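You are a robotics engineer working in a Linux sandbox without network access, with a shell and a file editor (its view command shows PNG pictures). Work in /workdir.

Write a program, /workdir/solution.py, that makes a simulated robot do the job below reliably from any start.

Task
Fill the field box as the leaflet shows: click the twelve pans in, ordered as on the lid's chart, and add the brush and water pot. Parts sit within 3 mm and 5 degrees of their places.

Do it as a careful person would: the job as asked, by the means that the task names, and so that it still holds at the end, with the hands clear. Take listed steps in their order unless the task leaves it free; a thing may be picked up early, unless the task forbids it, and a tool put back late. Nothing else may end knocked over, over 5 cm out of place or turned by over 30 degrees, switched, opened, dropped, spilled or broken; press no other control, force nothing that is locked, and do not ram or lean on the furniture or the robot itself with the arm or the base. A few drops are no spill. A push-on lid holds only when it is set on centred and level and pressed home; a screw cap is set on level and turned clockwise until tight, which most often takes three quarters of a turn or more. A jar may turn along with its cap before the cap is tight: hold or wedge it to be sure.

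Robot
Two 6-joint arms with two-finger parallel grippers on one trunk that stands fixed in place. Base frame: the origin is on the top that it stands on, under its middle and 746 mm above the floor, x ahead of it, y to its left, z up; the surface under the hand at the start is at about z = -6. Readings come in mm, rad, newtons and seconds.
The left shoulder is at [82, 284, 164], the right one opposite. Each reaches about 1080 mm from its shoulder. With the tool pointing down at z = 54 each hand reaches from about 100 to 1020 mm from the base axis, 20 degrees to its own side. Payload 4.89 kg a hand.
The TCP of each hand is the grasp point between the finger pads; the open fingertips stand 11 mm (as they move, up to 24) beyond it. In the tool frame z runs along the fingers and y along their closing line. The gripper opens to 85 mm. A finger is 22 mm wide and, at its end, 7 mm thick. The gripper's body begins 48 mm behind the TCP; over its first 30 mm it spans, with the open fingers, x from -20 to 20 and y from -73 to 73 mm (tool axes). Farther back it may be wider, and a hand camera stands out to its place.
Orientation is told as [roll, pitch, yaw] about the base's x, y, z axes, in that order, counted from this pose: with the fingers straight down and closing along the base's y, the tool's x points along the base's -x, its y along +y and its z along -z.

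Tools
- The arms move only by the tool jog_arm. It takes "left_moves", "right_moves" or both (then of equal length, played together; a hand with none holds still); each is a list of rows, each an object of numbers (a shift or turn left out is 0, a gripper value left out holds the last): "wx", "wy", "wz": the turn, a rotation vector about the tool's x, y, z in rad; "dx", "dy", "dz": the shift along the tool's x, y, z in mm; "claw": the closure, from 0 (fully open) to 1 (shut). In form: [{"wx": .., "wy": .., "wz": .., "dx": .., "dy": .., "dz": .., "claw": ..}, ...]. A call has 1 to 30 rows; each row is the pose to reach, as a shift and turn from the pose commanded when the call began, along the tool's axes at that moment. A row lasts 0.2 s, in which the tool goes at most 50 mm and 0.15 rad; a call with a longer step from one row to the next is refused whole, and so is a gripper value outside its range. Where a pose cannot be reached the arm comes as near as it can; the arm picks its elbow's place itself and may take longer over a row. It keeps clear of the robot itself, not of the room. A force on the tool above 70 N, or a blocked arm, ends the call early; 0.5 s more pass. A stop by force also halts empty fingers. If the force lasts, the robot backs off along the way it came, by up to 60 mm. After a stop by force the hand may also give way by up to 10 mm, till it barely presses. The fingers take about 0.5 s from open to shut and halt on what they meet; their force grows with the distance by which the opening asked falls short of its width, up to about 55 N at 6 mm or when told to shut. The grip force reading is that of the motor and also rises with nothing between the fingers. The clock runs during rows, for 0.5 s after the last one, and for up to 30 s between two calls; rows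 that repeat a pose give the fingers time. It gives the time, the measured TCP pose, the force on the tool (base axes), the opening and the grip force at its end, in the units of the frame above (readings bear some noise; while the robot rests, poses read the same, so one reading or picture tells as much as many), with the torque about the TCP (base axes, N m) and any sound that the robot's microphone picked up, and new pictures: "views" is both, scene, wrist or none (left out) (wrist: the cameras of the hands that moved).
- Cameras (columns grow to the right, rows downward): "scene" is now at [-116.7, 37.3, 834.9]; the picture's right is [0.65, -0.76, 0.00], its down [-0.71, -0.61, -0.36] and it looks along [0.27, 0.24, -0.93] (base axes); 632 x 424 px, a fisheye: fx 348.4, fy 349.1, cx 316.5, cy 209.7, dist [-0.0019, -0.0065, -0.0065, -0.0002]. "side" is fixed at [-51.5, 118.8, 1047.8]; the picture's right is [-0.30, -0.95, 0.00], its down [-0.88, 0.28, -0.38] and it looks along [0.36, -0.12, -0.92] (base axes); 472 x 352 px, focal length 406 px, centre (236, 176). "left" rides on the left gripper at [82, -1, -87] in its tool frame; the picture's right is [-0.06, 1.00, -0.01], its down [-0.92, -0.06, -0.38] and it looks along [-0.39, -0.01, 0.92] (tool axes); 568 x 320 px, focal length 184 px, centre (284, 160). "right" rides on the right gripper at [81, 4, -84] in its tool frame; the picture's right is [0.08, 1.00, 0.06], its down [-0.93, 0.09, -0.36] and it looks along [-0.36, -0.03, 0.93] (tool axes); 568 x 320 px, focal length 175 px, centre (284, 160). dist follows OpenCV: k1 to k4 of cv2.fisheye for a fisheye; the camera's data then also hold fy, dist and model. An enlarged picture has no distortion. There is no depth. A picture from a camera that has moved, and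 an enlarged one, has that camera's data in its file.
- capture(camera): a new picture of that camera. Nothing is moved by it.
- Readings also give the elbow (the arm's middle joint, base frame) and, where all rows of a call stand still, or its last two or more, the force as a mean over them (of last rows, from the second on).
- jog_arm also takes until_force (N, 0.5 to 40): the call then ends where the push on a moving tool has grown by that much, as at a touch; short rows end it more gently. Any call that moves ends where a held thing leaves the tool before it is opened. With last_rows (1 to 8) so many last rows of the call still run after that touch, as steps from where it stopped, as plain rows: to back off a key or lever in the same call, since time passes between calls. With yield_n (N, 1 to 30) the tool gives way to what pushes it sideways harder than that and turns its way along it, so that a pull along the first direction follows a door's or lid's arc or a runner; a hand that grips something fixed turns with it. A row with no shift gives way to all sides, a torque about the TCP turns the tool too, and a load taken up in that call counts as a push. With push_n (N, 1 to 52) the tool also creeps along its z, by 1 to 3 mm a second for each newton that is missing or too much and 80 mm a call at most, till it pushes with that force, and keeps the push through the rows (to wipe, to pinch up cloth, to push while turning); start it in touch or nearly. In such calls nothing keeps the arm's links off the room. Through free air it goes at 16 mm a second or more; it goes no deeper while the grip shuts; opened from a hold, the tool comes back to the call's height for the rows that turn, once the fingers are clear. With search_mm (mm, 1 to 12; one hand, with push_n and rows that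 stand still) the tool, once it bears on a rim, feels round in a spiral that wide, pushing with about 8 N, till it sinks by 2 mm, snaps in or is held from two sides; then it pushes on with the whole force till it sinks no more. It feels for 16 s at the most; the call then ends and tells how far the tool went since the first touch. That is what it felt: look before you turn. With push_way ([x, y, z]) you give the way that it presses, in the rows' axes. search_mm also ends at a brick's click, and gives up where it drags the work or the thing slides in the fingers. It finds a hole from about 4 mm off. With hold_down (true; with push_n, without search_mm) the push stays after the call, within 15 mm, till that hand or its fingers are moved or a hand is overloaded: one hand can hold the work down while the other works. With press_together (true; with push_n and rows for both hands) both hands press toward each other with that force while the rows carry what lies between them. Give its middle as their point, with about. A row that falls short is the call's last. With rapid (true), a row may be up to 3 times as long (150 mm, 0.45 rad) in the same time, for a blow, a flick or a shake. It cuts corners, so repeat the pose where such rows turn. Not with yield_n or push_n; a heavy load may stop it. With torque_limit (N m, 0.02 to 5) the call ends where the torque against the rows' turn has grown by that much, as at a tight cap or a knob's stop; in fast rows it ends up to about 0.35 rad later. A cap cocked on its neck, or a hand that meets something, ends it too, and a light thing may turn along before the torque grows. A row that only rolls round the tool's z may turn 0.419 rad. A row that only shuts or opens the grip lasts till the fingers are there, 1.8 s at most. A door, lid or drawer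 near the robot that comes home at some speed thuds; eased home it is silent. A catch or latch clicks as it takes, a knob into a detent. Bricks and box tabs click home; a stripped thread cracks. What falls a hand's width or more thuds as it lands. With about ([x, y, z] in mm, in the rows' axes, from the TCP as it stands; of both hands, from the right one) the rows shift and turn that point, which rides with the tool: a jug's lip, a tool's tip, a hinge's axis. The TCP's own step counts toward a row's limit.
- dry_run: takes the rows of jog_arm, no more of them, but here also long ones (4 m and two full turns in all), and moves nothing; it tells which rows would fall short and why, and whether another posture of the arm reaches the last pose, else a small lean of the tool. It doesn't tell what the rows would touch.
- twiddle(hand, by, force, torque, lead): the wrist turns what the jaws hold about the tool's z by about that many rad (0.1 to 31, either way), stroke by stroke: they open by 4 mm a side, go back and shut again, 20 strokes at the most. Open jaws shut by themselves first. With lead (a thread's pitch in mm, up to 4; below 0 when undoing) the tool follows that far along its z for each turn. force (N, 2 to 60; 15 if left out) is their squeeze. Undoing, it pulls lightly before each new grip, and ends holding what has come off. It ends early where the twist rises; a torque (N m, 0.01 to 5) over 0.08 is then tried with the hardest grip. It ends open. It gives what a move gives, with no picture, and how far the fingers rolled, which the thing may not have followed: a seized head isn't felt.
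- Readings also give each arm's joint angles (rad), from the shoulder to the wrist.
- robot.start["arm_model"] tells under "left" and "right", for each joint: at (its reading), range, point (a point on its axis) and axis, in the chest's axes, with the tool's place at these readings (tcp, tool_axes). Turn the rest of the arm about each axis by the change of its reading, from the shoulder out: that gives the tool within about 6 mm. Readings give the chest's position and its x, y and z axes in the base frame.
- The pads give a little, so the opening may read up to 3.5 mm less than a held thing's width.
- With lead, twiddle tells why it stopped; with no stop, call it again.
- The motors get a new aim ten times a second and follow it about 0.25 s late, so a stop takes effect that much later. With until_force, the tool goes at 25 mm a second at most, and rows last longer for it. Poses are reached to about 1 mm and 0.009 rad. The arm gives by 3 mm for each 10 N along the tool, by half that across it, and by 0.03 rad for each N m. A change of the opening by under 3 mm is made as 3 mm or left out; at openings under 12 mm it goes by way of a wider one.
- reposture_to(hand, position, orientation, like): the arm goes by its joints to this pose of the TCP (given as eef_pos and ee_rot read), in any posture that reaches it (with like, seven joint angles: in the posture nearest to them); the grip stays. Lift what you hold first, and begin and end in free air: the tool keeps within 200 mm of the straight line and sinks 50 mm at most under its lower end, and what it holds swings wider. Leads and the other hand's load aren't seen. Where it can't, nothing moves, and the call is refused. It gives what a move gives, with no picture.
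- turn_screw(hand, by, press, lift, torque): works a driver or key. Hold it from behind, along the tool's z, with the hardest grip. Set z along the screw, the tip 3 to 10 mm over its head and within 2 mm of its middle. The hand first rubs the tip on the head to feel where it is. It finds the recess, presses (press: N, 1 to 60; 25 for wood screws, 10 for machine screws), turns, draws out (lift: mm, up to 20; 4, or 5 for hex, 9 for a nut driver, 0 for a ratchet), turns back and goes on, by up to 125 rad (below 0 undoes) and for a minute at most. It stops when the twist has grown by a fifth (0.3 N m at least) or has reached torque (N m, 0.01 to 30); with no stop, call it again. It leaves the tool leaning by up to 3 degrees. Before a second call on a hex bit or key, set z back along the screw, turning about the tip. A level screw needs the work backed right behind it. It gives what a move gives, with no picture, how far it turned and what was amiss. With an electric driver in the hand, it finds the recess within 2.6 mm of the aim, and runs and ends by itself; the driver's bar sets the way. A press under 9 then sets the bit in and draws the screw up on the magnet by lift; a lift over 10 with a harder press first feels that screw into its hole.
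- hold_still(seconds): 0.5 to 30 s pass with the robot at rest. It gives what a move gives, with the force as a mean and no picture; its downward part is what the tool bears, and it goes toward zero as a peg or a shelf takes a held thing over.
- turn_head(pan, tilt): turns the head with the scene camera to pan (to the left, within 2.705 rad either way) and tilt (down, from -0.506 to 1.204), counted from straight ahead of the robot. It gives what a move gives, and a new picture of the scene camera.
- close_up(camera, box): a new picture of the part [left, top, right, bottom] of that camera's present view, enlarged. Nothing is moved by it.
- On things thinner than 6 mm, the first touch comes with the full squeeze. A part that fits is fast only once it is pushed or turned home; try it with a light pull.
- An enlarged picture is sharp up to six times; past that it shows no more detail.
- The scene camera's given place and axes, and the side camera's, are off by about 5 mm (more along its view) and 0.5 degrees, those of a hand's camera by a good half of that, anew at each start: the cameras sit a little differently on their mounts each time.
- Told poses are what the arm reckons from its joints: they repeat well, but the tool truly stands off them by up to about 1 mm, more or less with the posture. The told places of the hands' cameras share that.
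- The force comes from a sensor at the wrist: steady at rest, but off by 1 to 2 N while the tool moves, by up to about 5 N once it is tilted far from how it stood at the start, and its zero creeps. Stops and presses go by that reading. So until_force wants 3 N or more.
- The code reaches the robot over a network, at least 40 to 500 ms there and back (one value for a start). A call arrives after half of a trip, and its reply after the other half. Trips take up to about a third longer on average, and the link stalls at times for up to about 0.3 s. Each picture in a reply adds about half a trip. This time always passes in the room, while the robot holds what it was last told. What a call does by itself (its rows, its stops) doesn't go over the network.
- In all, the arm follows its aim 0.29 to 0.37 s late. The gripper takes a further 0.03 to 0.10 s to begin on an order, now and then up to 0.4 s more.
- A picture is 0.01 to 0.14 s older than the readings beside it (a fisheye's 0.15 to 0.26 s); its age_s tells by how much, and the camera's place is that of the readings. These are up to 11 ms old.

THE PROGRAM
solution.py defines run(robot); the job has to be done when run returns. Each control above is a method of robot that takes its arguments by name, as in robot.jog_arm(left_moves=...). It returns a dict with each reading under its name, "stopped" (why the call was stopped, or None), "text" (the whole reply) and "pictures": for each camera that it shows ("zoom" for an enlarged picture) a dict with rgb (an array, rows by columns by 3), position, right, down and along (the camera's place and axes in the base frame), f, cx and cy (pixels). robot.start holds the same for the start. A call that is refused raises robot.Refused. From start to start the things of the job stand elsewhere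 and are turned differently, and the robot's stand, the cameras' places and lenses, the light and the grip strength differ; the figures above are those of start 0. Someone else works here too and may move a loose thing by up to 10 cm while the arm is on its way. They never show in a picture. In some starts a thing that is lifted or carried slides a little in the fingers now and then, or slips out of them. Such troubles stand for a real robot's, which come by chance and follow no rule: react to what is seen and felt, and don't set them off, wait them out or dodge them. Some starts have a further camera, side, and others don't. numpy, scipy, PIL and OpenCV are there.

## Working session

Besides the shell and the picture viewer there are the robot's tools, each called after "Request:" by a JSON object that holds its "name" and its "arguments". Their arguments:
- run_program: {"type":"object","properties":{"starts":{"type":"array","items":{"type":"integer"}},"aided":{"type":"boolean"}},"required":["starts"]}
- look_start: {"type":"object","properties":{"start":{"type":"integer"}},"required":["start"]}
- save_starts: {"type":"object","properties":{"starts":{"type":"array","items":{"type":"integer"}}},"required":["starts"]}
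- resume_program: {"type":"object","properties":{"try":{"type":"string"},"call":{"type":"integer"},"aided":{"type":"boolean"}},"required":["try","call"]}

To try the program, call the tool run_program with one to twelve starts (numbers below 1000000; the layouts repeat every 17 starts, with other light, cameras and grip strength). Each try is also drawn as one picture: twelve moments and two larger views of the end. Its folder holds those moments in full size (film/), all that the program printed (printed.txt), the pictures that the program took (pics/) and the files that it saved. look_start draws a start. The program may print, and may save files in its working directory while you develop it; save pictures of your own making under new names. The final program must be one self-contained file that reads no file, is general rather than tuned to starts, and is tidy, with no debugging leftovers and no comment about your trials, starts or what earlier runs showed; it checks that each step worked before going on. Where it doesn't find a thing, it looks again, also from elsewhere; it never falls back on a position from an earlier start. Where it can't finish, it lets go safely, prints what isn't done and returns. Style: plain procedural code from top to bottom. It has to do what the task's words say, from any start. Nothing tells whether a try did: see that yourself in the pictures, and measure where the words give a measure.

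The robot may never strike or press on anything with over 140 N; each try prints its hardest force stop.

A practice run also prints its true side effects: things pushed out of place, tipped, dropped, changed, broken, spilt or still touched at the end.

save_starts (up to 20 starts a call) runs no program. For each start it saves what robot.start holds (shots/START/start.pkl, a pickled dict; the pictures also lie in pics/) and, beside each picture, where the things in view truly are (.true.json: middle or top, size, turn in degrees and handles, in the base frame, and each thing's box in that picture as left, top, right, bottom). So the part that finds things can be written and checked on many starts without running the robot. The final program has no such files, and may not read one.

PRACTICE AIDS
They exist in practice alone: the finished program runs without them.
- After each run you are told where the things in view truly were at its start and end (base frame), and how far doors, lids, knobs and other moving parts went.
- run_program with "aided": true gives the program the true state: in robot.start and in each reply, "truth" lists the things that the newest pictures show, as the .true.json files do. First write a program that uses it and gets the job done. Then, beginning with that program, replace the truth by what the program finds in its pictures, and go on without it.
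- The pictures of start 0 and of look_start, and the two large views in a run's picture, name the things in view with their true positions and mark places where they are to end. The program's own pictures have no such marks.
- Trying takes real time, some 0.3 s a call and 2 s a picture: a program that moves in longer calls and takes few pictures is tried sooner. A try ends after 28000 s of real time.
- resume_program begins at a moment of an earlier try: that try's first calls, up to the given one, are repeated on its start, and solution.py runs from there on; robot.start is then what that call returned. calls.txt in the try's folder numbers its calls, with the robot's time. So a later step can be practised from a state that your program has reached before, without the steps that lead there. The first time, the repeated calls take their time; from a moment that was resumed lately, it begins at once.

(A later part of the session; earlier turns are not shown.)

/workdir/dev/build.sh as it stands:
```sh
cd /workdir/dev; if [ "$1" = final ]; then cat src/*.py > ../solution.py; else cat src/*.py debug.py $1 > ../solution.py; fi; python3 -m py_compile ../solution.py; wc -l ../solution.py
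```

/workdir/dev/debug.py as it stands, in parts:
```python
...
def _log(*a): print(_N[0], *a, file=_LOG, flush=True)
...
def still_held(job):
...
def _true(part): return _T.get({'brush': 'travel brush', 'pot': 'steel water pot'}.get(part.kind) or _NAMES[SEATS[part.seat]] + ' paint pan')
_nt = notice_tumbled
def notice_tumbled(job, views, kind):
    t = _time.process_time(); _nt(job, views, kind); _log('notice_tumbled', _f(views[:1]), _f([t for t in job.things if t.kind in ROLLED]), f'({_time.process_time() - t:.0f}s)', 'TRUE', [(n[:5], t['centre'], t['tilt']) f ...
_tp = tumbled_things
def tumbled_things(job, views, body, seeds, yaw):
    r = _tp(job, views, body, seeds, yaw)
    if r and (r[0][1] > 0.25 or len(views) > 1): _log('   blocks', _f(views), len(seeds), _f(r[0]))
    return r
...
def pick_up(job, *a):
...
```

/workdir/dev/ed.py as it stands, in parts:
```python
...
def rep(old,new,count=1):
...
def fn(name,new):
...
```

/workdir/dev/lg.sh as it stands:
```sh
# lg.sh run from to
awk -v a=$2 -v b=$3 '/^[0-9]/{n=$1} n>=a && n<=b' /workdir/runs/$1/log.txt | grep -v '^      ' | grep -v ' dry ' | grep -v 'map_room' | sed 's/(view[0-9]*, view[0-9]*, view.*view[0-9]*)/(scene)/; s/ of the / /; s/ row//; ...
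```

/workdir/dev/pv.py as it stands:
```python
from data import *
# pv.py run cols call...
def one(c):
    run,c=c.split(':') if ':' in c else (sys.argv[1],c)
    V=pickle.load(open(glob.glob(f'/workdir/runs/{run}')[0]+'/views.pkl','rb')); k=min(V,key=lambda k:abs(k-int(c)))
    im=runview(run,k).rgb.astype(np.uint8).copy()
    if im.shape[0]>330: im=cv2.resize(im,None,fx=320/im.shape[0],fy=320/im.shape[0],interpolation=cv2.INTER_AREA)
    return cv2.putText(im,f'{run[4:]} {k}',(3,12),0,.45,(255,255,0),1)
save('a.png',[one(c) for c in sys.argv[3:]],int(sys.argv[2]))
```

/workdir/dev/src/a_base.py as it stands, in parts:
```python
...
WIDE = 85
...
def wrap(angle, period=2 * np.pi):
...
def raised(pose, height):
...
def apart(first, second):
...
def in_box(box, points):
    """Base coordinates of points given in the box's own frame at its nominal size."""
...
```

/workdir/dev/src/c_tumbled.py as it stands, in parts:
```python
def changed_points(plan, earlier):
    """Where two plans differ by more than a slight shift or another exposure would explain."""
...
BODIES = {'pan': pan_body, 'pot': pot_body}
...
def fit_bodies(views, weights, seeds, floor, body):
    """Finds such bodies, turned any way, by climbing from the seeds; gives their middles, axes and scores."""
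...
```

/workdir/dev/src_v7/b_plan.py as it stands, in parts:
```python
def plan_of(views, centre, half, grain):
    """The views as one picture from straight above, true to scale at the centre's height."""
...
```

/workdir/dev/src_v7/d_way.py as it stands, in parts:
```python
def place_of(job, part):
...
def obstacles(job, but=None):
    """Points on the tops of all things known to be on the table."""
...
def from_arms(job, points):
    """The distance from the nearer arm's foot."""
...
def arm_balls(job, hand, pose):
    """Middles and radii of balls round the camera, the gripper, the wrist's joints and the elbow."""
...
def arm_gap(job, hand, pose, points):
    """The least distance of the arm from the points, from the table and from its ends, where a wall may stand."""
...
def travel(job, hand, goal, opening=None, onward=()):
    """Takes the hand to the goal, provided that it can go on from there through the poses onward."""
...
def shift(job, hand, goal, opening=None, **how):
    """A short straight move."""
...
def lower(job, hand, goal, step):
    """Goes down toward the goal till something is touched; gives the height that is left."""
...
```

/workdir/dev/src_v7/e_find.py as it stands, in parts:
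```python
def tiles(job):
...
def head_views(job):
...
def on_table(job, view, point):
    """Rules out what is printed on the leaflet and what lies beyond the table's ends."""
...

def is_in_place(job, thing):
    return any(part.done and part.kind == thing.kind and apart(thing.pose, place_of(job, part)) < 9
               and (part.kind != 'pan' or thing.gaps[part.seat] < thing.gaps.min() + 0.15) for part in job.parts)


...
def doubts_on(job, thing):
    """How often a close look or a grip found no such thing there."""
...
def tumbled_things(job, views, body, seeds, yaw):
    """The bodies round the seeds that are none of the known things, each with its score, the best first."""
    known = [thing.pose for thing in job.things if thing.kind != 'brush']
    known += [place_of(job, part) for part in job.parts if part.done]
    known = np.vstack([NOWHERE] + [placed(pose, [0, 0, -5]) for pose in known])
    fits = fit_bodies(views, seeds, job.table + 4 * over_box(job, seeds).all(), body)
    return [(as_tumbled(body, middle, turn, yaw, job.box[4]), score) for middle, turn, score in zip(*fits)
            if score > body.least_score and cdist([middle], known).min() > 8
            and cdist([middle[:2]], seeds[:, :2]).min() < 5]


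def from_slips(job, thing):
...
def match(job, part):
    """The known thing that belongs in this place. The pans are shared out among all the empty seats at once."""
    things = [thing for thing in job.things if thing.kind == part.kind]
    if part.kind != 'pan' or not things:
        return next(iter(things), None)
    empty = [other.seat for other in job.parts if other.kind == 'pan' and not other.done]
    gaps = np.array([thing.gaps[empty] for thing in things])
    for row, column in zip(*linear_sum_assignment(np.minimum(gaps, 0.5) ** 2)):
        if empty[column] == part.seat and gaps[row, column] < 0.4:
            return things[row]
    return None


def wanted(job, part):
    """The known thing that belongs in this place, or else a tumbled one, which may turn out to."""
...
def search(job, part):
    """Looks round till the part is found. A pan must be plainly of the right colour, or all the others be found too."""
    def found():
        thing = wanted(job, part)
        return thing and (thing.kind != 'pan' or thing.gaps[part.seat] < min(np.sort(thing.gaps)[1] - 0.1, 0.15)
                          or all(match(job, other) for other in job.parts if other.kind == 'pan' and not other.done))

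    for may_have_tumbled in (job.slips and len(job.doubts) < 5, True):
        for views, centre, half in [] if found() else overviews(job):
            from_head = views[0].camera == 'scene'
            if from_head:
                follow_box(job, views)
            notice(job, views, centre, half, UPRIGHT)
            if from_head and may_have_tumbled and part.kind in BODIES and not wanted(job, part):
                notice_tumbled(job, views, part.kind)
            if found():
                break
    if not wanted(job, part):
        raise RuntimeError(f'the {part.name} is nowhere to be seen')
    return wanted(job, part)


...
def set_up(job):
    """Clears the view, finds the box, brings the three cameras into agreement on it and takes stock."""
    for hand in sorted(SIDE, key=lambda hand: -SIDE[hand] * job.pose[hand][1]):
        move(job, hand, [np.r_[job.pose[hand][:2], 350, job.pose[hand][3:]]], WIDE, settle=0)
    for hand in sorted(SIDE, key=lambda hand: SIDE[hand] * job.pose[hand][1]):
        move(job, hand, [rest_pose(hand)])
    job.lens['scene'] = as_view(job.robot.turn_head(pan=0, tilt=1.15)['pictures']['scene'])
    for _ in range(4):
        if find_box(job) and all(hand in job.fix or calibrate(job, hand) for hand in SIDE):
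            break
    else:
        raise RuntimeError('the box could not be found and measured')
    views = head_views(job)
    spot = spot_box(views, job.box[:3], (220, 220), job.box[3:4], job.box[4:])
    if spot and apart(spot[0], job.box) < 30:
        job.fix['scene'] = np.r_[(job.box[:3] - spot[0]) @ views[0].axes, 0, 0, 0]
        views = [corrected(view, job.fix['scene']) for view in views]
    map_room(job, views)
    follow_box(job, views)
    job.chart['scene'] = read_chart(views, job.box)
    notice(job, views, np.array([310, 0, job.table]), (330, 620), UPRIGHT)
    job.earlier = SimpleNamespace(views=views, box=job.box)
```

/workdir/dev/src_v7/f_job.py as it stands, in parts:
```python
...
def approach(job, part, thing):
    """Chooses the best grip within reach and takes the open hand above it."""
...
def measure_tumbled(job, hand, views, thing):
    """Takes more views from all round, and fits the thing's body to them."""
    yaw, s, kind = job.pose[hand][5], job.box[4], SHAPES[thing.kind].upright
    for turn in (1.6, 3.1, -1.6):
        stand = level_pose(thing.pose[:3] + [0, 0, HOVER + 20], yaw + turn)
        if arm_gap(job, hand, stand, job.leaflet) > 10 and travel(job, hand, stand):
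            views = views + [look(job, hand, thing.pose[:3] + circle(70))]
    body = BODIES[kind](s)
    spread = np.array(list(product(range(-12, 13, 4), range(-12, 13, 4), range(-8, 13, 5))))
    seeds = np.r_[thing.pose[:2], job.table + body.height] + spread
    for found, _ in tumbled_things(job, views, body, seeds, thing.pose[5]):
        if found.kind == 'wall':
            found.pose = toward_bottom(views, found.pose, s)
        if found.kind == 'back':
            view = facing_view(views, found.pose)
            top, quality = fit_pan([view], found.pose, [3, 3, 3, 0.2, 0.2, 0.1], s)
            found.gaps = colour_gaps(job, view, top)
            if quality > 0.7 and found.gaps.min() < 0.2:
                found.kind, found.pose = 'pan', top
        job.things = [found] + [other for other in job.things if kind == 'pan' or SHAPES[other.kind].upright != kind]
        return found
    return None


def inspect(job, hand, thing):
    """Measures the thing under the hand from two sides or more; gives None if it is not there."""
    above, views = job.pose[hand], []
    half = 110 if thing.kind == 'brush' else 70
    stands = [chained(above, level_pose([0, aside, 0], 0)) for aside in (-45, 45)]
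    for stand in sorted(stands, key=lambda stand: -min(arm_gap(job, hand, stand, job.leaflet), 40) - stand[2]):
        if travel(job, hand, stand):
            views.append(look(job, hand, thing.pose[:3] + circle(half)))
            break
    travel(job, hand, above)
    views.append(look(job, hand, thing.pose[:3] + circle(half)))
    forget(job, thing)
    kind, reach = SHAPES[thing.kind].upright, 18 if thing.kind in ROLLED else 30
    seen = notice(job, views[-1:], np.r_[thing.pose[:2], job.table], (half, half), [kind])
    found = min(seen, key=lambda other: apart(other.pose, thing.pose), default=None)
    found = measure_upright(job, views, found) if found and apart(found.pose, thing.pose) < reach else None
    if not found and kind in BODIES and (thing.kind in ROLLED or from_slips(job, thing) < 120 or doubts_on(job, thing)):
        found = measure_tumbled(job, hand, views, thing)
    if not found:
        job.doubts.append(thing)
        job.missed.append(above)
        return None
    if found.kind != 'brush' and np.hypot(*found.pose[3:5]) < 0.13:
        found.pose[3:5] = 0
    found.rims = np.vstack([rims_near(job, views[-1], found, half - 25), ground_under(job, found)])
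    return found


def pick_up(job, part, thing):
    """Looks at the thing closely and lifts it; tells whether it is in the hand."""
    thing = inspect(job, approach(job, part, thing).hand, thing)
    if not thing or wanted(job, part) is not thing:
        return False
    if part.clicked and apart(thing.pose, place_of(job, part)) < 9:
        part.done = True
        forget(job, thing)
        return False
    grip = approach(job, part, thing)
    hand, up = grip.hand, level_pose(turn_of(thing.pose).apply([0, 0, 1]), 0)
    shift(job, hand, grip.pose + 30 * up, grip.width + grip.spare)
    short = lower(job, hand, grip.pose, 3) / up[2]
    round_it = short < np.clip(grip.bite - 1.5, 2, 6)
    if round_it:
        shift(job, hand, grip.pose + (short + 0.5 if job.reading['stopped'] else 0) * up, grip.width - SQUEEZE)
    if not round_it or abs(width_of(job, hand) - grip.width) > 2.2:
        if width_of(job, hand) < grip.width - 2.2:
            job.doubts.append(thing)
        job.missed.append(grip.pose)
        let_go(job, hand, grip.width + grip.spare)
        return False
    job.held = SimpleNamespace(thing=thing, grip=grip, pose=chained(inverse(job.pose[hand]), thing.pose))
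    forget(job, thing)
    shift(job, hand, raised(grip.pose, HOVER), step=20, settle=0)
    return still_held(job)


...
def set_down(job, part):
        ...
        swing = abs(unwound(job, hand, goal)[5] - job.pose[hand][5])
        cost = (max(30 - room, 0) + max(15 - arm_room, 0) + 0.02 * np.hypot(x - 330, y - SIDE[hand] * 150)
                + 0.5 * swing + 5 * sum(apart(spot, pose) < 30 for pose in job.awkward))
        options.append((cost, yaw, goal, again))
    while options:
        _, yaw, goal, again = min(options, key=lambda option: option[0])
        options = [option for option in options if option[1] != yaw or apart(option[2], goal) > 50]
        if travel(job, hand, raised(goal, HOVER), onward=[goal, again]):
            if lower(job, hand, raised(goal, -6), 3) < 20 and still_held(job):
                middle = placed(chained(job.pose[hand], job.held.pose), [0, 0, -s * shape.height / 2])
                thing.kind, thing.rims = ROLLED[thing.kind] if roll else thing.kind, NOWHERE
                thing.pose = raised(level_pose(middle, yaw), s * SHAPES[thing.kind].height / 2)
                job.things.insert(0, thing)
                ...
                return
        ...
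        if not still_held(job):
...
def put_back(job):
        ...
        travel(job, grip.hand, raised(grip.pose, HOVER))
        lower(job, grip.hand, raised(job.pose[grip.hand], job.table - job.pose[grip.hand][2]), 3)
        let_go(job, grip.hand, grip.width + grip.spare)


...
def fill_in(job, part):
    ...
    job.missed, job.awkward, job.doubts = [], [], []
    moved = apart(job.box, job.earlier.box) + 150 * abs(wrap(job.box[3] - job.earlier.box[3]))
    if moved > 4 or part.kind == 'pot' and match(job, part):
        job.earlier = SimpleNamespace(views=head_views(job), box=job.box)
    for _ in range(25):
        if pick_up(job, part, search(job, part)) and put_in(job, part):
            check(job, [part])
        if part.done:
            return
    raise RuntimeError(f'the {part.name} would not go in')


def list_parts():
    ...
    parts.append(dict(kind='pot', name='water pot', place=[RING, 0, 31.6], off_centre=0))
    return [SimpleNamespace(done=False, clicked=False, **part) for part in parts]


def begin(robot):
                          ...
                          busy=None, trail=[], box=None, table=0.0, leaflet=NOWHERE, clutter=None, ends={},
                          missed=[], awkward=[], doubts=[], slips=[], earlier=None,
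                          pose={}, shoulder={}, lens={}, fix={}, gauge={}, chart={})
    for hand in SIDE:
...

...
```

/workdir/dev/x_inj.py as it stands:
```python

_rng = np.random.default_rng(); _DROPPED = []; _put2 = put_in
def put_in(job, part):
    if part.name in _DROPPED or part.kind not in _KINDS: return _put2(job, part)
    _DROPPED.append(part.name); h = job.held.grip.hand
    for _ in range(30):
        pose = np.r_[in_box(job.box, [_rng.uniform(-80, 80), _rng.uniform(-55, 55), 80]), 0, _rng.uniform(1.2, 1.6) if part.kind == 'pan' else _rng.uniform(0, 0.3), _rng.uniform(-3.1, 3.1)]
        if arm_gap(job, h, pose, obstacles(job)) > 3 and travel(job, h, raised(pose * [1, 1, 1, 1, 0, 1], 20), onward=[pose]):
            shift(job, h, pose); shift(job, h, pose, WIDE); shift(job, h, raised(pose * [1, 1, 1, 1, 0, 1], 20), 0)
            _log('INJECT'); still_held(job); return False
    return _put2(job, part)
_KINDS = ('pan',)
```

```bash
cd /workdir/dev; python3 - <<'E'
from ed import *
rep("def tumbled_things(job, views, body, seeds, yaw):","def tumbled_things(job, views, weights, body, seeds, yaw):")
rep("fits = fit_bodies(views, seeds,","fits = fit_bodies(views, weights, seeds,")
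rep("in tumbled_things(job, views, body, seeds, thing.pose[5]):","in tumbled_things(job, views, [1 / len(views)] * len(views), body, seeds, thing.pose[5]):")
fn('notice_tumbled','''
def notice_tumbled(job, views, part):
    """Looks for a tumbled pan or pot where the head's views have changed, and adds it to the known things."""
    body, found = BODIES[part.kind](job.box[4]), []
    for view, earlier, tile in zip(views, part.earlier, tiles(job)):
        plans = [plan_of([one], tile + [0, 0, body.height], (175, 165), 1.5) for one in (view, earlier)]
        seeds = changed_points(*plans)
        seeds = seeds[(from_arms(job, seeds) > 160) & (abs(seeds[:, 1]) < 480)]
        if len(seeds):
            new = tumbled_things(job, [view, earlier], [1, -0.4], body, seeds, 0)
            found += [(thing, score) for thing, score in new if on_table(job, view, thing.pose[:3])]

    def merit(thing, score):
        return score - 0.1 * doubts_on(job, thing) - np.clip(from_slips(job, thing) - 80, 0, 200) / 2000
    best = max(found, key=lambda pair: merit(*pair), default=None)
    if best and merit(*best) > 0.25:
        job.things.append(best[0])
''')
rep("notice_tumbled(job, views, part.kind)","notice_tumbled(job, views, part)")
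fn('is_in_place','''
def suits(thing, part):
    return thing.kind == part.kind and (part.kind != 'pan' or thing.gaps[part.seat] < thing.gaps.min() + 0.15)


def is_in_place(job, thing):
    return any(part.done and suits(thing, part) and apart(thing.pose, place_of(job, part)) < 9 for part in job.parts)
''')
rep("if empty[column] == part.seat and gaps[row, column] < 0.4:","if empty[column] == part.seat and gaps[row, column] < 0.4 and suits(things[row], part):")
rep("""    job.earlier = SimpleNamespace(views=views, box=job.box)
""","""    job.parts[0].earlier = views
""")
rep("""    moved = apart(job.box, job.earlier.box) + 150 * abs(wrap(job.box[3] - job.earlier.box[3]))
    if moved > 4 or part.kind == 'pot' and match(job, part):
        job.earlier = SimpleNamespace(views=head_views(job), box=job.box)
""","""    part.earlier = part.earlier or head_views(job)
""")
rep("""        if part.done:
            return
""","""        if part.done:
            part.earlier = None
            return
""")
rep("done=False, clicked=False, **part","done=False, clicked=False, earlier=None, **part")
rep("""                          missed=[], awkward=[], doubts=[], slips=[], earlier=None,
""","""                          missed=[], awkward=[], doubts=[], slips=[],
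""")
rep('''def pick_up(job, part, thing):
    """Looks at the thing closely and lifts it; tells whether it is in the hand."""
    thing = inspect(job, approach(job, part, thing).hand, thing)
    if not thing or wanted(job, part) is not thing:
        return False
''','''def pick_up(job, part, sighting):
    """Looks at the thing closely and lifts it; tells whether it is in the hand."""
    thing = inspect(job, approach(job, part, sighting).hand, sighting)
    if not thing or wanted(job, part) is not thing:
        job.doubts.append(sighting)
        return False
''')
rep("""        job.doubts.append(thing)
        job.missed.append(above)
""","""        job.missed.append(above)
""")
s=open('debug.py').read()
s=s.replace("def notice_tumbled(job, views, kind):\n    t = _time.process_time(); _nt(job, views, kind);","def notice_tumbled(job, views, part):\n    kind = part.kind; t = _time.process_time(); _nt(job, views, part);").replace("(job, views, body, seeds, yaw)","(job, views, weights, body, seeds, yaw)")
open('debug.py','w').write(s)
open('x_inj.py','w').write('''
_rng = np.random.default_rng(); _DROPPED = []; _put2 = put_in
def put_in(job, part):
    if part.name in _DROPPED or part.kind not in _KINDS or not job.held.grip.direct: return _put2(job, part)
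    _DROPPED.append(part.name); h = job.held.grip.hand; O = obstacles(job)
    for _ in range(300):
        pose = np.r_[in_box(job.box, [_rng.uniform(-80, 80), _rng.uniform(-55, 55), 80]), 0, _rng.uniform(0.9, 1.3) if part.kind == 'pan' else _rng.uniform(0, 0.3), _rng.uniform(-3.1, 3.1)]
        way = [pose * [1, 1, 1, 1, k, 1] for k in (0, .3, .6, .8, 1)]
        if min(min(arm_gap(job, h, p, O), (lambda b, r: (cdist(b, job.leaflet).min(1) - r).min() - 30)(*arm_balls(job, h, p))) for p in way) > 8 and travel(job, h, raised(way[0], 20), onward=[pose]):
            shift(job, h, pose); shift(job, h, pose, WIDE); shift(job, h, raised(way[0], 20), 0)
            _log('INJECT'); still_held(job); return False
    return _put2(job, part)
_KINDS = ('pan',)
''')
E
python3 lint.py; sh build.sh x_inj.py; grep -n 'earlier' src/*.py | cut -c1-120
```

```text
long lines: []
1579 ../solution.py
src/c_tumbled.py:3:def changed_points(plan, earlier):
src/c_tumbled.py:5:    now, then = np.log(plan.rgb + 25), np.log(earlier.rgb + 25)
src/e_find.py:101:    for view, earlier, tile in zip(views, part.earlier, tiles(job)):
src/e_find.py:102:        plans = [plan_of([one], tile + [0, 0, body.height], (175, 165), 1.5) for one in (view, earlier
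src/e_find.py:106:            new = tumbled_things(job, [view, earlier], [1, -0.4], body, seeds, 0)
src/e_find.py:252:    job.parts[0].earlier = views
src/f_job.py:339:    part.earlier = part.earlier or head_views(job)
src/f_job.py:344:            part.earlier = None
src/f_job.py:356:    return [SimpleNamespace(done=False, clicked=False, earlier=None, **part) for part in parts]
```

```bash
cd /workdir/dev; sh build.sh final
```

```text
1451 ../solution.py
```

Request:
{"name": "run_program", "arguments": {"starts": [306,308,312,316]}}

```text
start 306: the program ran to its end; ended at 1069 s after 1130 calls; force stops 0; side effects: none; picture: runs/046_start306/film.png
truly, at the start (base frame, mm): field box middle [291.0, 66.0, 4.0], turned -100.0 degrees; travel brush middle [305.0, 467.0, 0.0], turned 172.0 degrees; steel water pot middle [436.0, -62.0, 10.0], turned -48.0 degrees; primrose paint pan middle [188.0, -319.0, -1.0], turned -76.0 degrees; marigold paint pan middle [391.0, -202.0, 6.0], turned 177.0 degrees; vermilion paint pan middle [417.0, 361.0, 5.0], turned 164.0 degrees; magenta paint pan middle [323.0, 309.0, 5.0], turned 50.0 degrees; violet paint pan middle [129.0, 206.0, -1.0], turned -83.0 degrees; cobalt paint pan middle [311.0, -204.0, 6.0], turned 119.0 degrees; turquoise paint pan middle [387.0, -127.0, 6.0], turned 169.0 degrees; leaf green paint pan middle [413.0, 266.0, 5.0], turned -41.0 degrees; buff paint pan middle [134.0, 117.0, -1.0], turned -39.0 degrees; sepia paint pan middle [418.0, 480.0, -1.0], turned 144.0 degrees; slate paint pan middle [311.0, -149.0, 6.0], turned -16.0 degrees; lamp black paint pan middle [166.0, 252.0, -1.0], turned 76.0 degrees; field box leaflet middle [621.0, 74.0, 127.0], turned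 -102.0 degrees
truly, at the end (base frame, mm): field box middle [295.0, 64.0, 4.0], turned -106.0 degrees; travel brush middle [302.0, 87.0, 11.0], turned -105.0 degrees; steel water pot middle [273.0, -15.0, 15.0], turned 34.0 degrees; primrose paint pan middle [344.0, 133.0, 5.0], turned -106.0 degrees; marigold paint pan middle [338.0, 112.0, 5.0], turned -106.0 degrees; vermilion paint pan middle [332.0, 90.0, 5.0], turned 74.0 degrees; magenta paint pan middle [326.0, 69.0, 5.0], turned -106.0 degrees; violet paint pan middle [320.0, 48.0, 5.0], turned -106.0 degrees; cobalt paint pan middle [314.0, 26.0, 5.0], turned -106.0 degrees; turquoise paint pan middle [290.0, 148.0, 5.0], turned 74.0 degrees; leaf green paint pan middle [284.0, 127.0, 5.0], turned -106.0 degrees; buff paint pan middle [278.0, 106.0, 5.0], turned -106.0 degrees; sepia paint pan middle [272.0, 84.0, 5.0], turned 74.0 degrees; slate paint pan middle [266.0, 63.0, 5.0], turned 75.0 degrees; lamp black paint pan middle [260.0, 42.0, 5.0], turned 74.0 degrees; field box leaflet middle [621.0, 74.0, 127.0], turned -102.0 degrees
truly, parts that move: field box lid turns from 0 (shut) to 180 (open) degrees: 180 at the start, 180 to 180 on the way, 180 at the end
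The field box is filled.

start 308: the program ran to its end; ended at 1246 s after 1172 calls; force stops 0; side effects: none; picture: runs/046_start308/film.png
truly, at the start (base frame, mm): field box middle [299.0, -109.0, 5.0], turned -90.0 degrees; travel brush middle [332.0, 267.0, 14.0], turned 144.0 degrees; steel water pot middle [71.0, -109.0, 12.0], turned -59.0 degrees; primrose paint pan middle [471.0, -218.0, 1.0], turned -1.0 degrees; marigold paint pan middle [372.0, 165.0, 6.0], turned 79.0 degrees; vermilion paint pan middle [355.0, -292.0, 7.0], turned 12.0 degrees; magenta paint pan middle [303.0, -267.0, 7.0], turned 42.0 degrees; violet paint pan middle [124.0, -48.0, 1.0], turned -88.0 degrees; cobalt paint pan middle [226.0, -433.0, 7.0], turned -8.0 degrees; turquoise paint pan middle [331.0, 308.0, 1.0], turned -63.0 degrees; leaf green paint pan middle [388.0, 102.0, 6.0], turned -37.0 degrees; buff paint pan middle [327.0, -355.0, 7.0], turned 3.0 degrees; sepia paint pan middle [470.0, 51.0, 1.0], turned 74.0 degrees; slate paint pan middle [367.0, -334.0, 7.0], turned 38.0 degrees; lamp black paint pan middle [160.0, 80.0, 1.0], turned -119.0 degrees; field box leaflet middle [623.0, -77.0, 128.0], turned -85.0 degrees
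truly, at the end (base frame, mm): field box middle [249.0, -93.0, 5.0], turned -96.0 degrees; travel brush middle [251.0, -69.0, 13.0], turned -96.0 degrees; steel water pot middle [241.0, -177.0, 17.0], turned 30.0 degrees; primrose paint pan middle [285.0, -16.0, 7.0], turned 84.0 degrees; marigold paint pan middle [283.0, -38.0, 7.0], turned -96.0 degrees; vermilion paint pan middle [281.0, -61.0, 7.0], turned 84.0 degrees; magenta paint pan middle [279.0, -83.0, 7.0], turned -96.0 degrees; violet paint pan middle [276.0, -105.0, 7.0], turned 84.0 degrees; cobalt paint pan middle [274.0, -127.0, 7.0], turned -96.0 degrees; turquoise paint pan middle [229.0, -10.0, 7.0], turned -96.0 degrees; leaf green paint pan middle [226.0, -33.0, 7.0], turned 84.0 degrees; buff paint pan middle [224.0, -55.0, 7.0], turned 84.0 degrees; sepia paint pan middle [222.0, -77.0, 7.0], turned -96.0 degrees; slate paint pan middle [219.0, -99.0, 7.0], turned 85.0 degrees; lamp black paint pan middle [217.0, -122.0, 7.0], turned 84.0 degrees; field box leaflet middle [623.0, -77.0, 128.0], turned -85.0 degrees
truly, parts that move: field box lid turns from 0 (shut) to 180 (open) degrees: 180 at the start, 180 to 180 on the way, 180 at the end
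The field box is filled.

start 312: the program ran to its end; ended at 1146 s after 774 calls; force stops 0; side effects: none; picture: runs/046_start312/film.png
truly, at the start (base frame, mm): field box middle [307.0, 14.0, 3.0], turned -92.0 degrees; travel brush middle [263.0, 369.0, 12.0], turned 68.0 degrees; steel water pot middle [530.0, -242.0, 10.0], turned -130.0 degrees; primrose paint pan middle [413.0, -82.0, -2.0], turned 88.0 degrees; marigold paint pan middle [371.0, -161.0, 5.0], turned -136.0 degrees; vermilion paint pan middle [350.0, 216.0, 4.0], turned 33.0 degrees; magenta paint pan middle [329.0, -183.0, 5.0], turned -6.0 degrees; violet paint pan middle [461.0, 163.0, -2.0], turned -135.0 degrees; cobalt paint pan middle [384.0, -229.0, 5.0], turned 77.0 degrees; turquoise paint pan middle [448.0, 252.0, -2.0], turned 145.0 degrees; leaf green paint pan middle [288.0, 185.0, 4.0], turned 172.0 degrees; buff paint pan middle [328.0, -408.0, -2.0], turned -10.0 degrees; sepia paint pan middle [116.0, 12.0, -2.0], turned 106.0 degrees; slate paint pan middle [290.0, 235.0, 4.0], turned -171.0 degrees; lamp black paint pan middle [293.0, -261.0, 5.0], turned 166.0 degrees; field box leaflet middle [624.0, 67.0, 126.0], turned -83.0 degrees
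truly, at the end (base frame, mm): field box middle [279.0, 29.0, 3.0], turned -96.0 degrees; travel brush middle [282.0, 56.0, 11.0], turned -96.0 degrees; steel water pot middle [270.0, -58.0, 15.0], turned -46.0 degrees; primrose paint pan middle [317.0, 109.0, 4.0], turned 84.0 degrees; marigold paint pan middle [315.0, 86.0, 4.0], turned -96.0 degrees; vermilion paint pan middle [312.0, 63.0, 4.0], turned -96.0 degrees; magenta paint pan middle [310.0, 40.0, 4.0], turned 84.0 degrees; violet paint pan middle [308.0, 16.0, 4.0], turned 84.0 degrees; cobalt paint pan middle [305.0, -7.0, 4.0], turned 84.0 degrees; turquoise paint pan middle [258.0, 115.0, 4.0], turned 84.0 degrees; leaf green paint pan middle [256.0, 92.0, 4.0], turned -97.0 degrees; buff paint pan middle [253.0, 69.0, 4.0], turned 84.0 degrees; sepia paint pan middle [251.0, 46.0, 4.0], turned 84.0 degrees; slate paint pan middle [248.0, 23.0, 4.0], turned 84.0 degrees; lamp black paint pan middle [246.0, 0.0, 4.0], turned -96.0 degrees
truly, parts that move: field box lid turns from 0 (shut) to 180 (open) degrees: 180 at the start, 180 to 180 on the way, 180 at the end
The field box is filled.

start 316: the program ran to its end; ended at 1308 s after 1093 calls; force stops 1, the hardest at 75 N; side effects: none; picture: runs/046_start316/film.png
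truly, at the start (base frame, mm): field box middle [309.0, -81.0, 8.0], turned -93.0 degrees; travel brush middle [337.0, 345.0, 4.0], turned -4.0 degrees; steel water pot middle [473.0, -326.0, 15.0], turned 110.0 degrees; primrose paint pan middle [264.0, -391.0, 9.0], turned -120.0 degrees; marigold paint pan middle [299.0, -284.0, 9.0], turned -82.0 degrees; vermilion paint pan middle [256.0, 255.0, 9.0], turned -72.0 degrees; magenta paint pan middle [349.0, 157.0, 9.0], turned 39.0 degrees; violet paint pan middle [461.0, 68.0, 3.0], turned 167.0 degrees; cobalt paint pan middle [326.0, -327.0, 9.0], turned -97.0 degrees; turquoise paint pan middle [226.0, 337.0, 3.0], turned -7.0 degrees; leaf green paint pan middle [396.0, 92.0, 9.0], turned 170.0 degrees; buff paint pan middle [437.0, -167.0, 3.0], turned 13.0 degrees; sepia paint pan middle [216.0, -364.0, 9.0], turned -56.0 degrees; slate paint pan middle [335.0, -259.0, 9.0], turned -69.0 degrees; lamp black paint pan middle [122.0, -20.0, 3.0], turned -146.0 degrees; field box leaflet middle [642.0, -111.0, 131.0], turned -97.0 degrees
truly, at the end (base frame, mm): field box middle [308.0, -80.0, 8.0], turned -94.0 degrees; travel brush middle [310.0, -54.0, 15.0], turned -94.0 degrees; steel water pot middle [301.0, -167.0, 19.0], turned -166.0 degrees; primrose paint pan middle [344.0, 0.0, 9.0], turned 85.0 degrees; marigold paint pan middle [342.0, -23.0, 9.0], turned -94.0 degrees; vermilion paint pan middle [340.0, -46.0, 9.0], turned -94.0 degrees; magenta paint pan middle [338.0, -69.0, 9.0], turned -95.0 degrees; violet paint pan middle [337.0, -92.0, 9.0], turned 86.0 degrees; cobalt paint pan middle [335.0, -115.0, 9.0], turned -94.0 degrees; turquoise paint pan middle [285.0, 5.0, 9.0],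 turned 85.0 degrees; leaf green paint pan middle [283.0, -18.0, 9.0], turned -95.0 degrees; buff paint pan middle [281.0, -41.0, 9.0], turned 85.0 degrees; sepia paint pan middle [280.0, -64.0, 9.0], turned -94.0 degrees; slate paint pan middle [278.0, -87.0, 9.0], turned -95.0 degrees; lamp black paint pan middle [276.0, -110.0, 9.0], turned -94.0 degrees; field box leaflet middle [642.0, -111.0, 131.0], turned -97.0 degrees
truly, parts that move: field box lid turns from 0 (shut) to 180 (open) degrees: 180 at the start, 180 to 180 on the way, 180 at the end
The field box is filled.
```

```bash
cd /workdir; ls runs/046_start316; grep -v ' s \(jog_arm\|dry_run\|close_up\)$' runs/046_start316/calls.txt | head; python3 - <<'E'
import re,glob
for f in ['/workdir/runs/045_start209/log.txt']:
    for l in open(f):
        m=re.search(r'jog \w+ \[.*?\] \[(.*?)\]',l)
        if m and (max(abs(float(x)) for x in m[1].split(','))>60 or 'STOP' in l): print(l[:200].rstrip())
E
```

```text
calls.txt
film
film.png
pics
printed.txt
solution.py
5 9.0 s turn_head
842    jog right [279.6, 102.1, 33.7] [-2.7, 0.2, 60.6] 15.1
902    jog left [279.4, 102.2, 32.9] [-2.6, 1.3, 65.8] 15.1
962    jog left [279.8, 102.1, 32.9] [-2.2, 1.0, 66.2] 15.1
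1022    jog left [280.5, 102.1, 33.0] [-2.1, 0.9, 65.8] 15.1
1081    jog left [280.8, 102.2, 33.1] [-3.4, 3.5, 60.1] 15.1
1260    jog left [281.1, 101.8, 33.1] [-3.1, 0.5, 66.1] 15.1
1320    jog left [281.6, 101.7, 33.2] [-2.7, 0.9, 65.7] 15.1
1380    jog left [281.6, 102.1, 32.8] [-2.6, 3.9, 66.9] 15.1
1439    jog left [282.5, 101.7, 32.9] [-2.1, 1.2, 65.5] 15.1
1500    jog left [282.4, 101.9, 33.0] [-3.5, 0.5, 66.2] 15.1
1560    jog left [282.8, 101.6, 33.0] [-1.9, 1.0, 65.4] 15.1
1620    jog left [282.7, 101.3, 33.1] [-2.2, 0.6, 66.7] 15.1
1679    jog left [282.6, 101.4, 33.1] [-3.1, 1.0, 66.2] 15.1
1739    jog left [283.2, 101.1, 33.1] [-2.6, 1.6, 65.8] 15.1
1790    jog left [282.7, 101.5, 33.1] [-3.4, 1.9, 66.6] 15.1
1849    jog left [282.5, 101.2, 33.0] [-2.7, 2.1, 66.0] 15.1
2087    jog left [283.8, 101.3, 33.1] [-3.6, 3.7, 61.9] 15.1
2147    jog left [283.9, 101.1, 33.0] [-1.8, 1.2, 65.8] 15.1
2206    jog left [284.5, 101.0, 33.3] [-1.8, 0.6, 60.3] 15.1
2865    jog left [217.9, 143.3, 33.2] [-0.7, 2.1, 60.1] 15.1
3424    jog right [280.8, -199.9, 27.7] [-0.6, 1.7, 0.0] 30.7  STOP stopped in row 19 (right hand): the force on the tool passed its limit at 83 N (the readings are from after the stop); the command
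```

```bash
cd /workdir; sh dev/lg.sh 045_start209 3395 3445 200 | grep -v 'fit\|^      \|notice'; grep '^342[2-5] ' runs/045_start209/calls.txt;  cd dev; sh build.sh; python3 pv.py 045_start209 2 3415 3435
```

```text
3397 sight_box right 3.15 79.45 -> view3397 [249.5 134.6 -1.6 -1.483 1.031] 
3398 measure_held -> True [-0.7 -0.0 -17.7 0.002 -0.001 -0.001] 
3400 jog right [217.1, 144.9, 43.4] [-0.3, 1.6, 0.1] 30.7 
3401 jog right [216.8, 144.8, 38.8] [-0.1, 1.6, 0.9] 30.7 touch
3401 lower right [217.3 144.7 23.5 -0.002 0.001 1.660] 1.50 -> 15.34 
3402 jog right [217.5, 144.8, 38.9] [-0.2, 1.6, 0.4] 30.7 
3403 jog right [217.5, 144.9, 38.9] [-0.8, 0.2, 4.9] 30.7 
3404 jog right [217.6, 144.9, 38.9] [-1.4, -1.3, 10.2] 30.7 
3405 jog right [217.6, 144.9, 38.9] [-2.0, 1.2, 14.3] 30.7 
3406 jog right [217.6, 144.9, 38.9] [-0.4, -1.3, 21.2] 30.7 
3407 jog right [217.6, 145.0, 38.9] [-0.4, 1.5, 0.3] 30.7 
3407 press_home pan 3 front [217.3 144.7 27.5 -0.002 0.001 1.660] -> False 
3411 sight_box right 3.14 79.08 -> view3411 [249.4 134.5 -1.6 -1.483 1.031] 
3412 measure_held -> True [-0.6 0.2 -18.0 0.006 -0.001 -0.002] 
3414 jog right [216.7, 144.2, 43.7] [-0.3, 1.6, -0.2] 30.7 
3415 jog right [217.2, 144.5, 39.1] [-0.2, 1.3, 0.6] 30.7 touch
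3415 lower right [217.4 144.4 23.7 -0.006 0.001 1.661] 1.50 -> 15.42 
3416 jog right [217.2, 144.4, 39.1] [-0.6, 1.3, 0.3] 30.7 
3417 jog right [217.2, 144.5, 39.0] [-0.4, 0.5, 4.8] 30.7 
3418 jog right [217.3, 144.6, 39.0] [-1.3, -0.4, 10.2] 30.7 
3419 jog right [217.4, 144.7, 39.0] [-2.0, -2.0, 15.2] 30.7 
3420 jog right [217.3, 144.7, 39.1] [-0.8, 1.3, 0.7] 30.7 
3420 press_home pan 3 front [217.4 144.4 27.7 -0.006 0.001 1.661] -> False 
3421 > set_down pan 3 front
3424 jog right [280.8, -199.9, 27.7] [-0.6, 1.7, 0.0] 30.7 STOP stopped in 19 (right hand): the force on the tool passed its limit at 83 N (the readings are from after the stop); the command
3424 lower right [280.1 -199.4 14.9 -0.006 0.001 1.573] 3 -> 12.82 
3424 let_go width 30.7
3426 set_down pan 3 front -> None 
3426 put_in pan 3 front -> False 
3428 approach grip right w31 yaw 1.57 lean 0 slide 0 sp 10 rise 0 True 
3434 inspect pan[280.9 -200.0 9.7 0 0 1.572]#9:0.06/0.26 ERR buff p [-0.1 0.0 0.3] 0 tilt 0 
3436 approach grip right w31 yaw 1.57 lean 0 slide 0 sp 10 rise 0 True 
3438 lower right [280.9 -200.0 28.1 0 0 1.572] 3 -> 0.02 
3440 pick_up pan 3 front pan[280.7 -200.4 9.7 0 0 1.571]#9:0.05/0.26 ERR buff p [-0.3 -1.4 -54.6] 0 tilt 0 -> True 
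3440 width 31.2 30.92 18.8
3443 sight_box right 3.15 79.84 -> view3443 [249.7 134.6 -1.6 -1.482 1.031] 
3444 measure_held -> True [-0.3 -0.2 -18.3 0 0.010 0.004] 
3422 5490.7 s dry_run
3423 5494.6 s jog_arm
3424 5499.0 s jog_arm
3425 5500.9 s jog_arm
1566 ../solution.py
```

Request:
{"name": "run_program", "arguments": {"starts": [316], "aided": true}}

```text
start 316: the program ran to its end; ended at 1383 s after 1188 calls; force stops 1, the hardest at 70 N; side effects: none; picture: runs/047_start316/film.png
truly, at the start (base frame, mm): field box middle [309.0, -81.0, 8.0], turned -93.0 degrees; travel brush middle [337.0, 345.0, 4.0], turned -4.0 degrees; steel water pot middle [473.0, -326.0, 15.0], turned 110.0 degrees; primrose paint pan middle [264.0, -391.0, 9.0], turned -120.0 degrees; marigold paint pan middle [299.0, -284.0, 9.0], turned -82.0 degrees; vermilion paint pan middle [256.0, 255.0, 9.0], turned -72.0 degrees; magenta paint pan middle [349.0, 157.0, 9.0], turned 39.0 degrees; violet paint pan middle [461.0, 68.0, 3.0], turned 167.0 degrees; cobalt paint pan middle [326.0, -327.0, 9.0], turned -97.0 degrees; turquoise paint pan middle [226.0, 337.0, 3.0], turned -7.0 degrees; leaf green paint pan middle [396.0, 92.0, 9.0], turned 170.0 degrees; buff paint pan middle [437.0, -167.0, 3.0], turned 13.0 degrees; sepia paint pan middle [216.0, -364.0, 9.0], turned -56.0 degrees; slate paint pan middle [335.0, -259.0, 9.0], turned -69.0 degrees; lamp black paint pan middle [122.0, -20.0, 3.0], turned -146.0 degrees; field box leaflet middle [642.0, -111.0, 131.0], turned -97.0 degrees
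truly, at the end (base frame, mm): field box middle [309.0, -79.0, 8.0], turned -94.0 degrees; travel brush middle [311.0, -53.0, 15.0], turned -94.0 degrees; steel water pot middle [302.0, -166.0, 19.0], turned -164.0 degrees; primrose paint pan middle [344.0, 1.0, 9.0], turned 86.0 degrees; marigold paint pan middle [343.0, -22.0, 9.0], turned 86.0 degrees; vermilion paint pan middle [341.0, -45.0, 9.0], turned -95.0 degrees; magenta paint pan middle [339.0, -68.0, 9.0], turned -95.0 degrees; violet paint pan middle [337.0, -91.0, 9.0], turned 85.0 degrees; cobalt paint pan middle [336.0, -114.0, 9.0], turned -95.0 degrees; turquoise paint pan middle [286.0, 5.0, 9.0], turned 85.0 degrees; leaf green paint pan middle [284.0, -18.0, 9.0], turned -95.0 degrees; buff paint pan middle [282.0, -41.0, 9.0], turned 86.0 degrees; sepia paint pan middle [281.0, -64.0, 9.0], turned 86.0 degrees; slate paint pan middle [279.0, -87.0, 9.0], turned -94.0 degrees; lamp black paint pan middle [277.0, -109.0, 9.0], turned -94.0 degrees; field box leaflet middle [642.0, -111.0, 131.0], turned -97.0 degrees
truly, parts that move: field box lid turns from 0 (shut) to 180 (open) degrees: 180 at the start, 180 to 180 on the way, 180 at the end
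The field box is filled.
```

```bash
cd /workdir; python3 dev/sm.py '047*'; grep -B12 -A4 'passed its limit' runs/047_start316/log.txt | cut -c1-170; grep -h 'passed its limit' runs/0[23]*/log.txt runs/04[0-4]*/log.txt | cut -c1-150 | tail; python3 dev/pf.py '047*'
```

```text
047_start316 1186 131:STOP 161:miss 179:gone 179:miss r r r r r
121    jog left [343.3, 3.7, 33.4] [-2.0, 1.4, 22.5] 29.1  
122    jog left [343.3, 3.6, 33.5] [-0.1, 0.0, 1.2] 29.1  
122    let_go width 29.1
123    jog left [343.3, 3.6, 33.5] [-0.2, 0.1, 0.8] 35.1  
124    jog left [343.6, 3.5, 88.1] [0.1, -0.1, -0.1] 35.1  
125    jog left [342.7, -0.9, 51.4] [0.0, -0.2, 0.9] 15.1  
126    jog left [342.6, -1.0, 40.1] [-0.3, -0.1, 1.6] 15.1  touch
126 lower  left [342.7 -0.8 37.3 0.000 0.000 -1.619] 1 -> 2.77  
127    jog left [342.7, -1.0, 40.0] [-1.2, 1.0, 6.0] 15.1  
128    jog left [342.7, -1.1, 39.9] [-2.1, 2.0, 11.6] 15.6  
129    jog left [342.9, -1.1, 39.8] [-3.0, 2.9, 16.6] 15.6  
130    jog left [342.8, -0.9, 39.7] [-2.6, 2.3, 23.5] 16.1  
131    jog left [342.9, -0.6, 39.1] [-0.2, 0.2, 0.4] 14.8 SNAP STOP stopped in row 1 (left hand): the force on the tool passed its limit at 70 N (the readings are from af
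132    jog left [342.9, -0.4, 39.6] [-0.1, 0.0, 0.2] 14.8  
132 press_home  pan 1 of the back row [343.1 3.3 33.7 -0.005 0.000 -1.626] -> True  
132 put_in  pan 1 of the back row -> True  
135 sight_box  left 0.00 100 85 -> view135 [310.0 -56.8 4.0 -1.633 0.973] 
45    jog right [311.1, -44.4, 26.2] [0.0, 0.0, 0.2] 0.0  STOP stopped in row 18 (right hand): the force on the tool passed its limit at 70 N (the rea
1324    jog left [285.1, -26.5, 41.5] [-0.3, 0.6, 0.8] 29.2  STOP stopped in row 1 (left hand): the force on the tool passed its limit at 70 N (the re
53    jog right [294.6, -46.7, 19.6] [0.0, -0.2, 1.0] 0.0  STOP stopped in row 12 (right hand): the force on the tool passed its limit at 70 N (the re
134    jog right [242.0, -27.0, 26.6] [0.4, 0.2, -0.1] 0.0  STOP stopped in row 10 (right hand): the force on the tool passed its limit at 70 N (the r
11    jog right [293.8, -40.1, 30.4] [-0.9, 0.9, 0.4] 2.4  STOP stopped in row 8 (right hand): the force on the tool passed its limit at 70 N (the rea
047_start316 24 29 31 23 26 35 22 20 25 22 42 24
```

```bash
cd /workdir/dev; python3 - <<'E'
from ed import *
rep("lower(job, hand, grip.pose, 3) / up[2]","lower(job, hand, grip.pose, 2) / up[2]")
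rep("lower(job, hand, raised(goal, -6), 3)","lower(job, hand, raised(goal, -6), 1.5)")
rep("job.table - job.pose[grip.hand][2]), 3)","job.table - job.pose[grip.hand][2]), 1.5)")
s=open('x_inj.py').read()
s+='''
_fill3 = fill_in; _N0 = [0]
def fill_in(job, part):
    _N0[0] = _N[0]; _fill3(job, part)
_search = search
def search(job, part):
    if _N[0] - _N0[0] > 650: raise SystemError('too long')
    return _search(job, part)
'''
open('x_inj.py','w').write(s)
E
sh build.sh x_inj.py
```

```text
1587 ../solution.py
```

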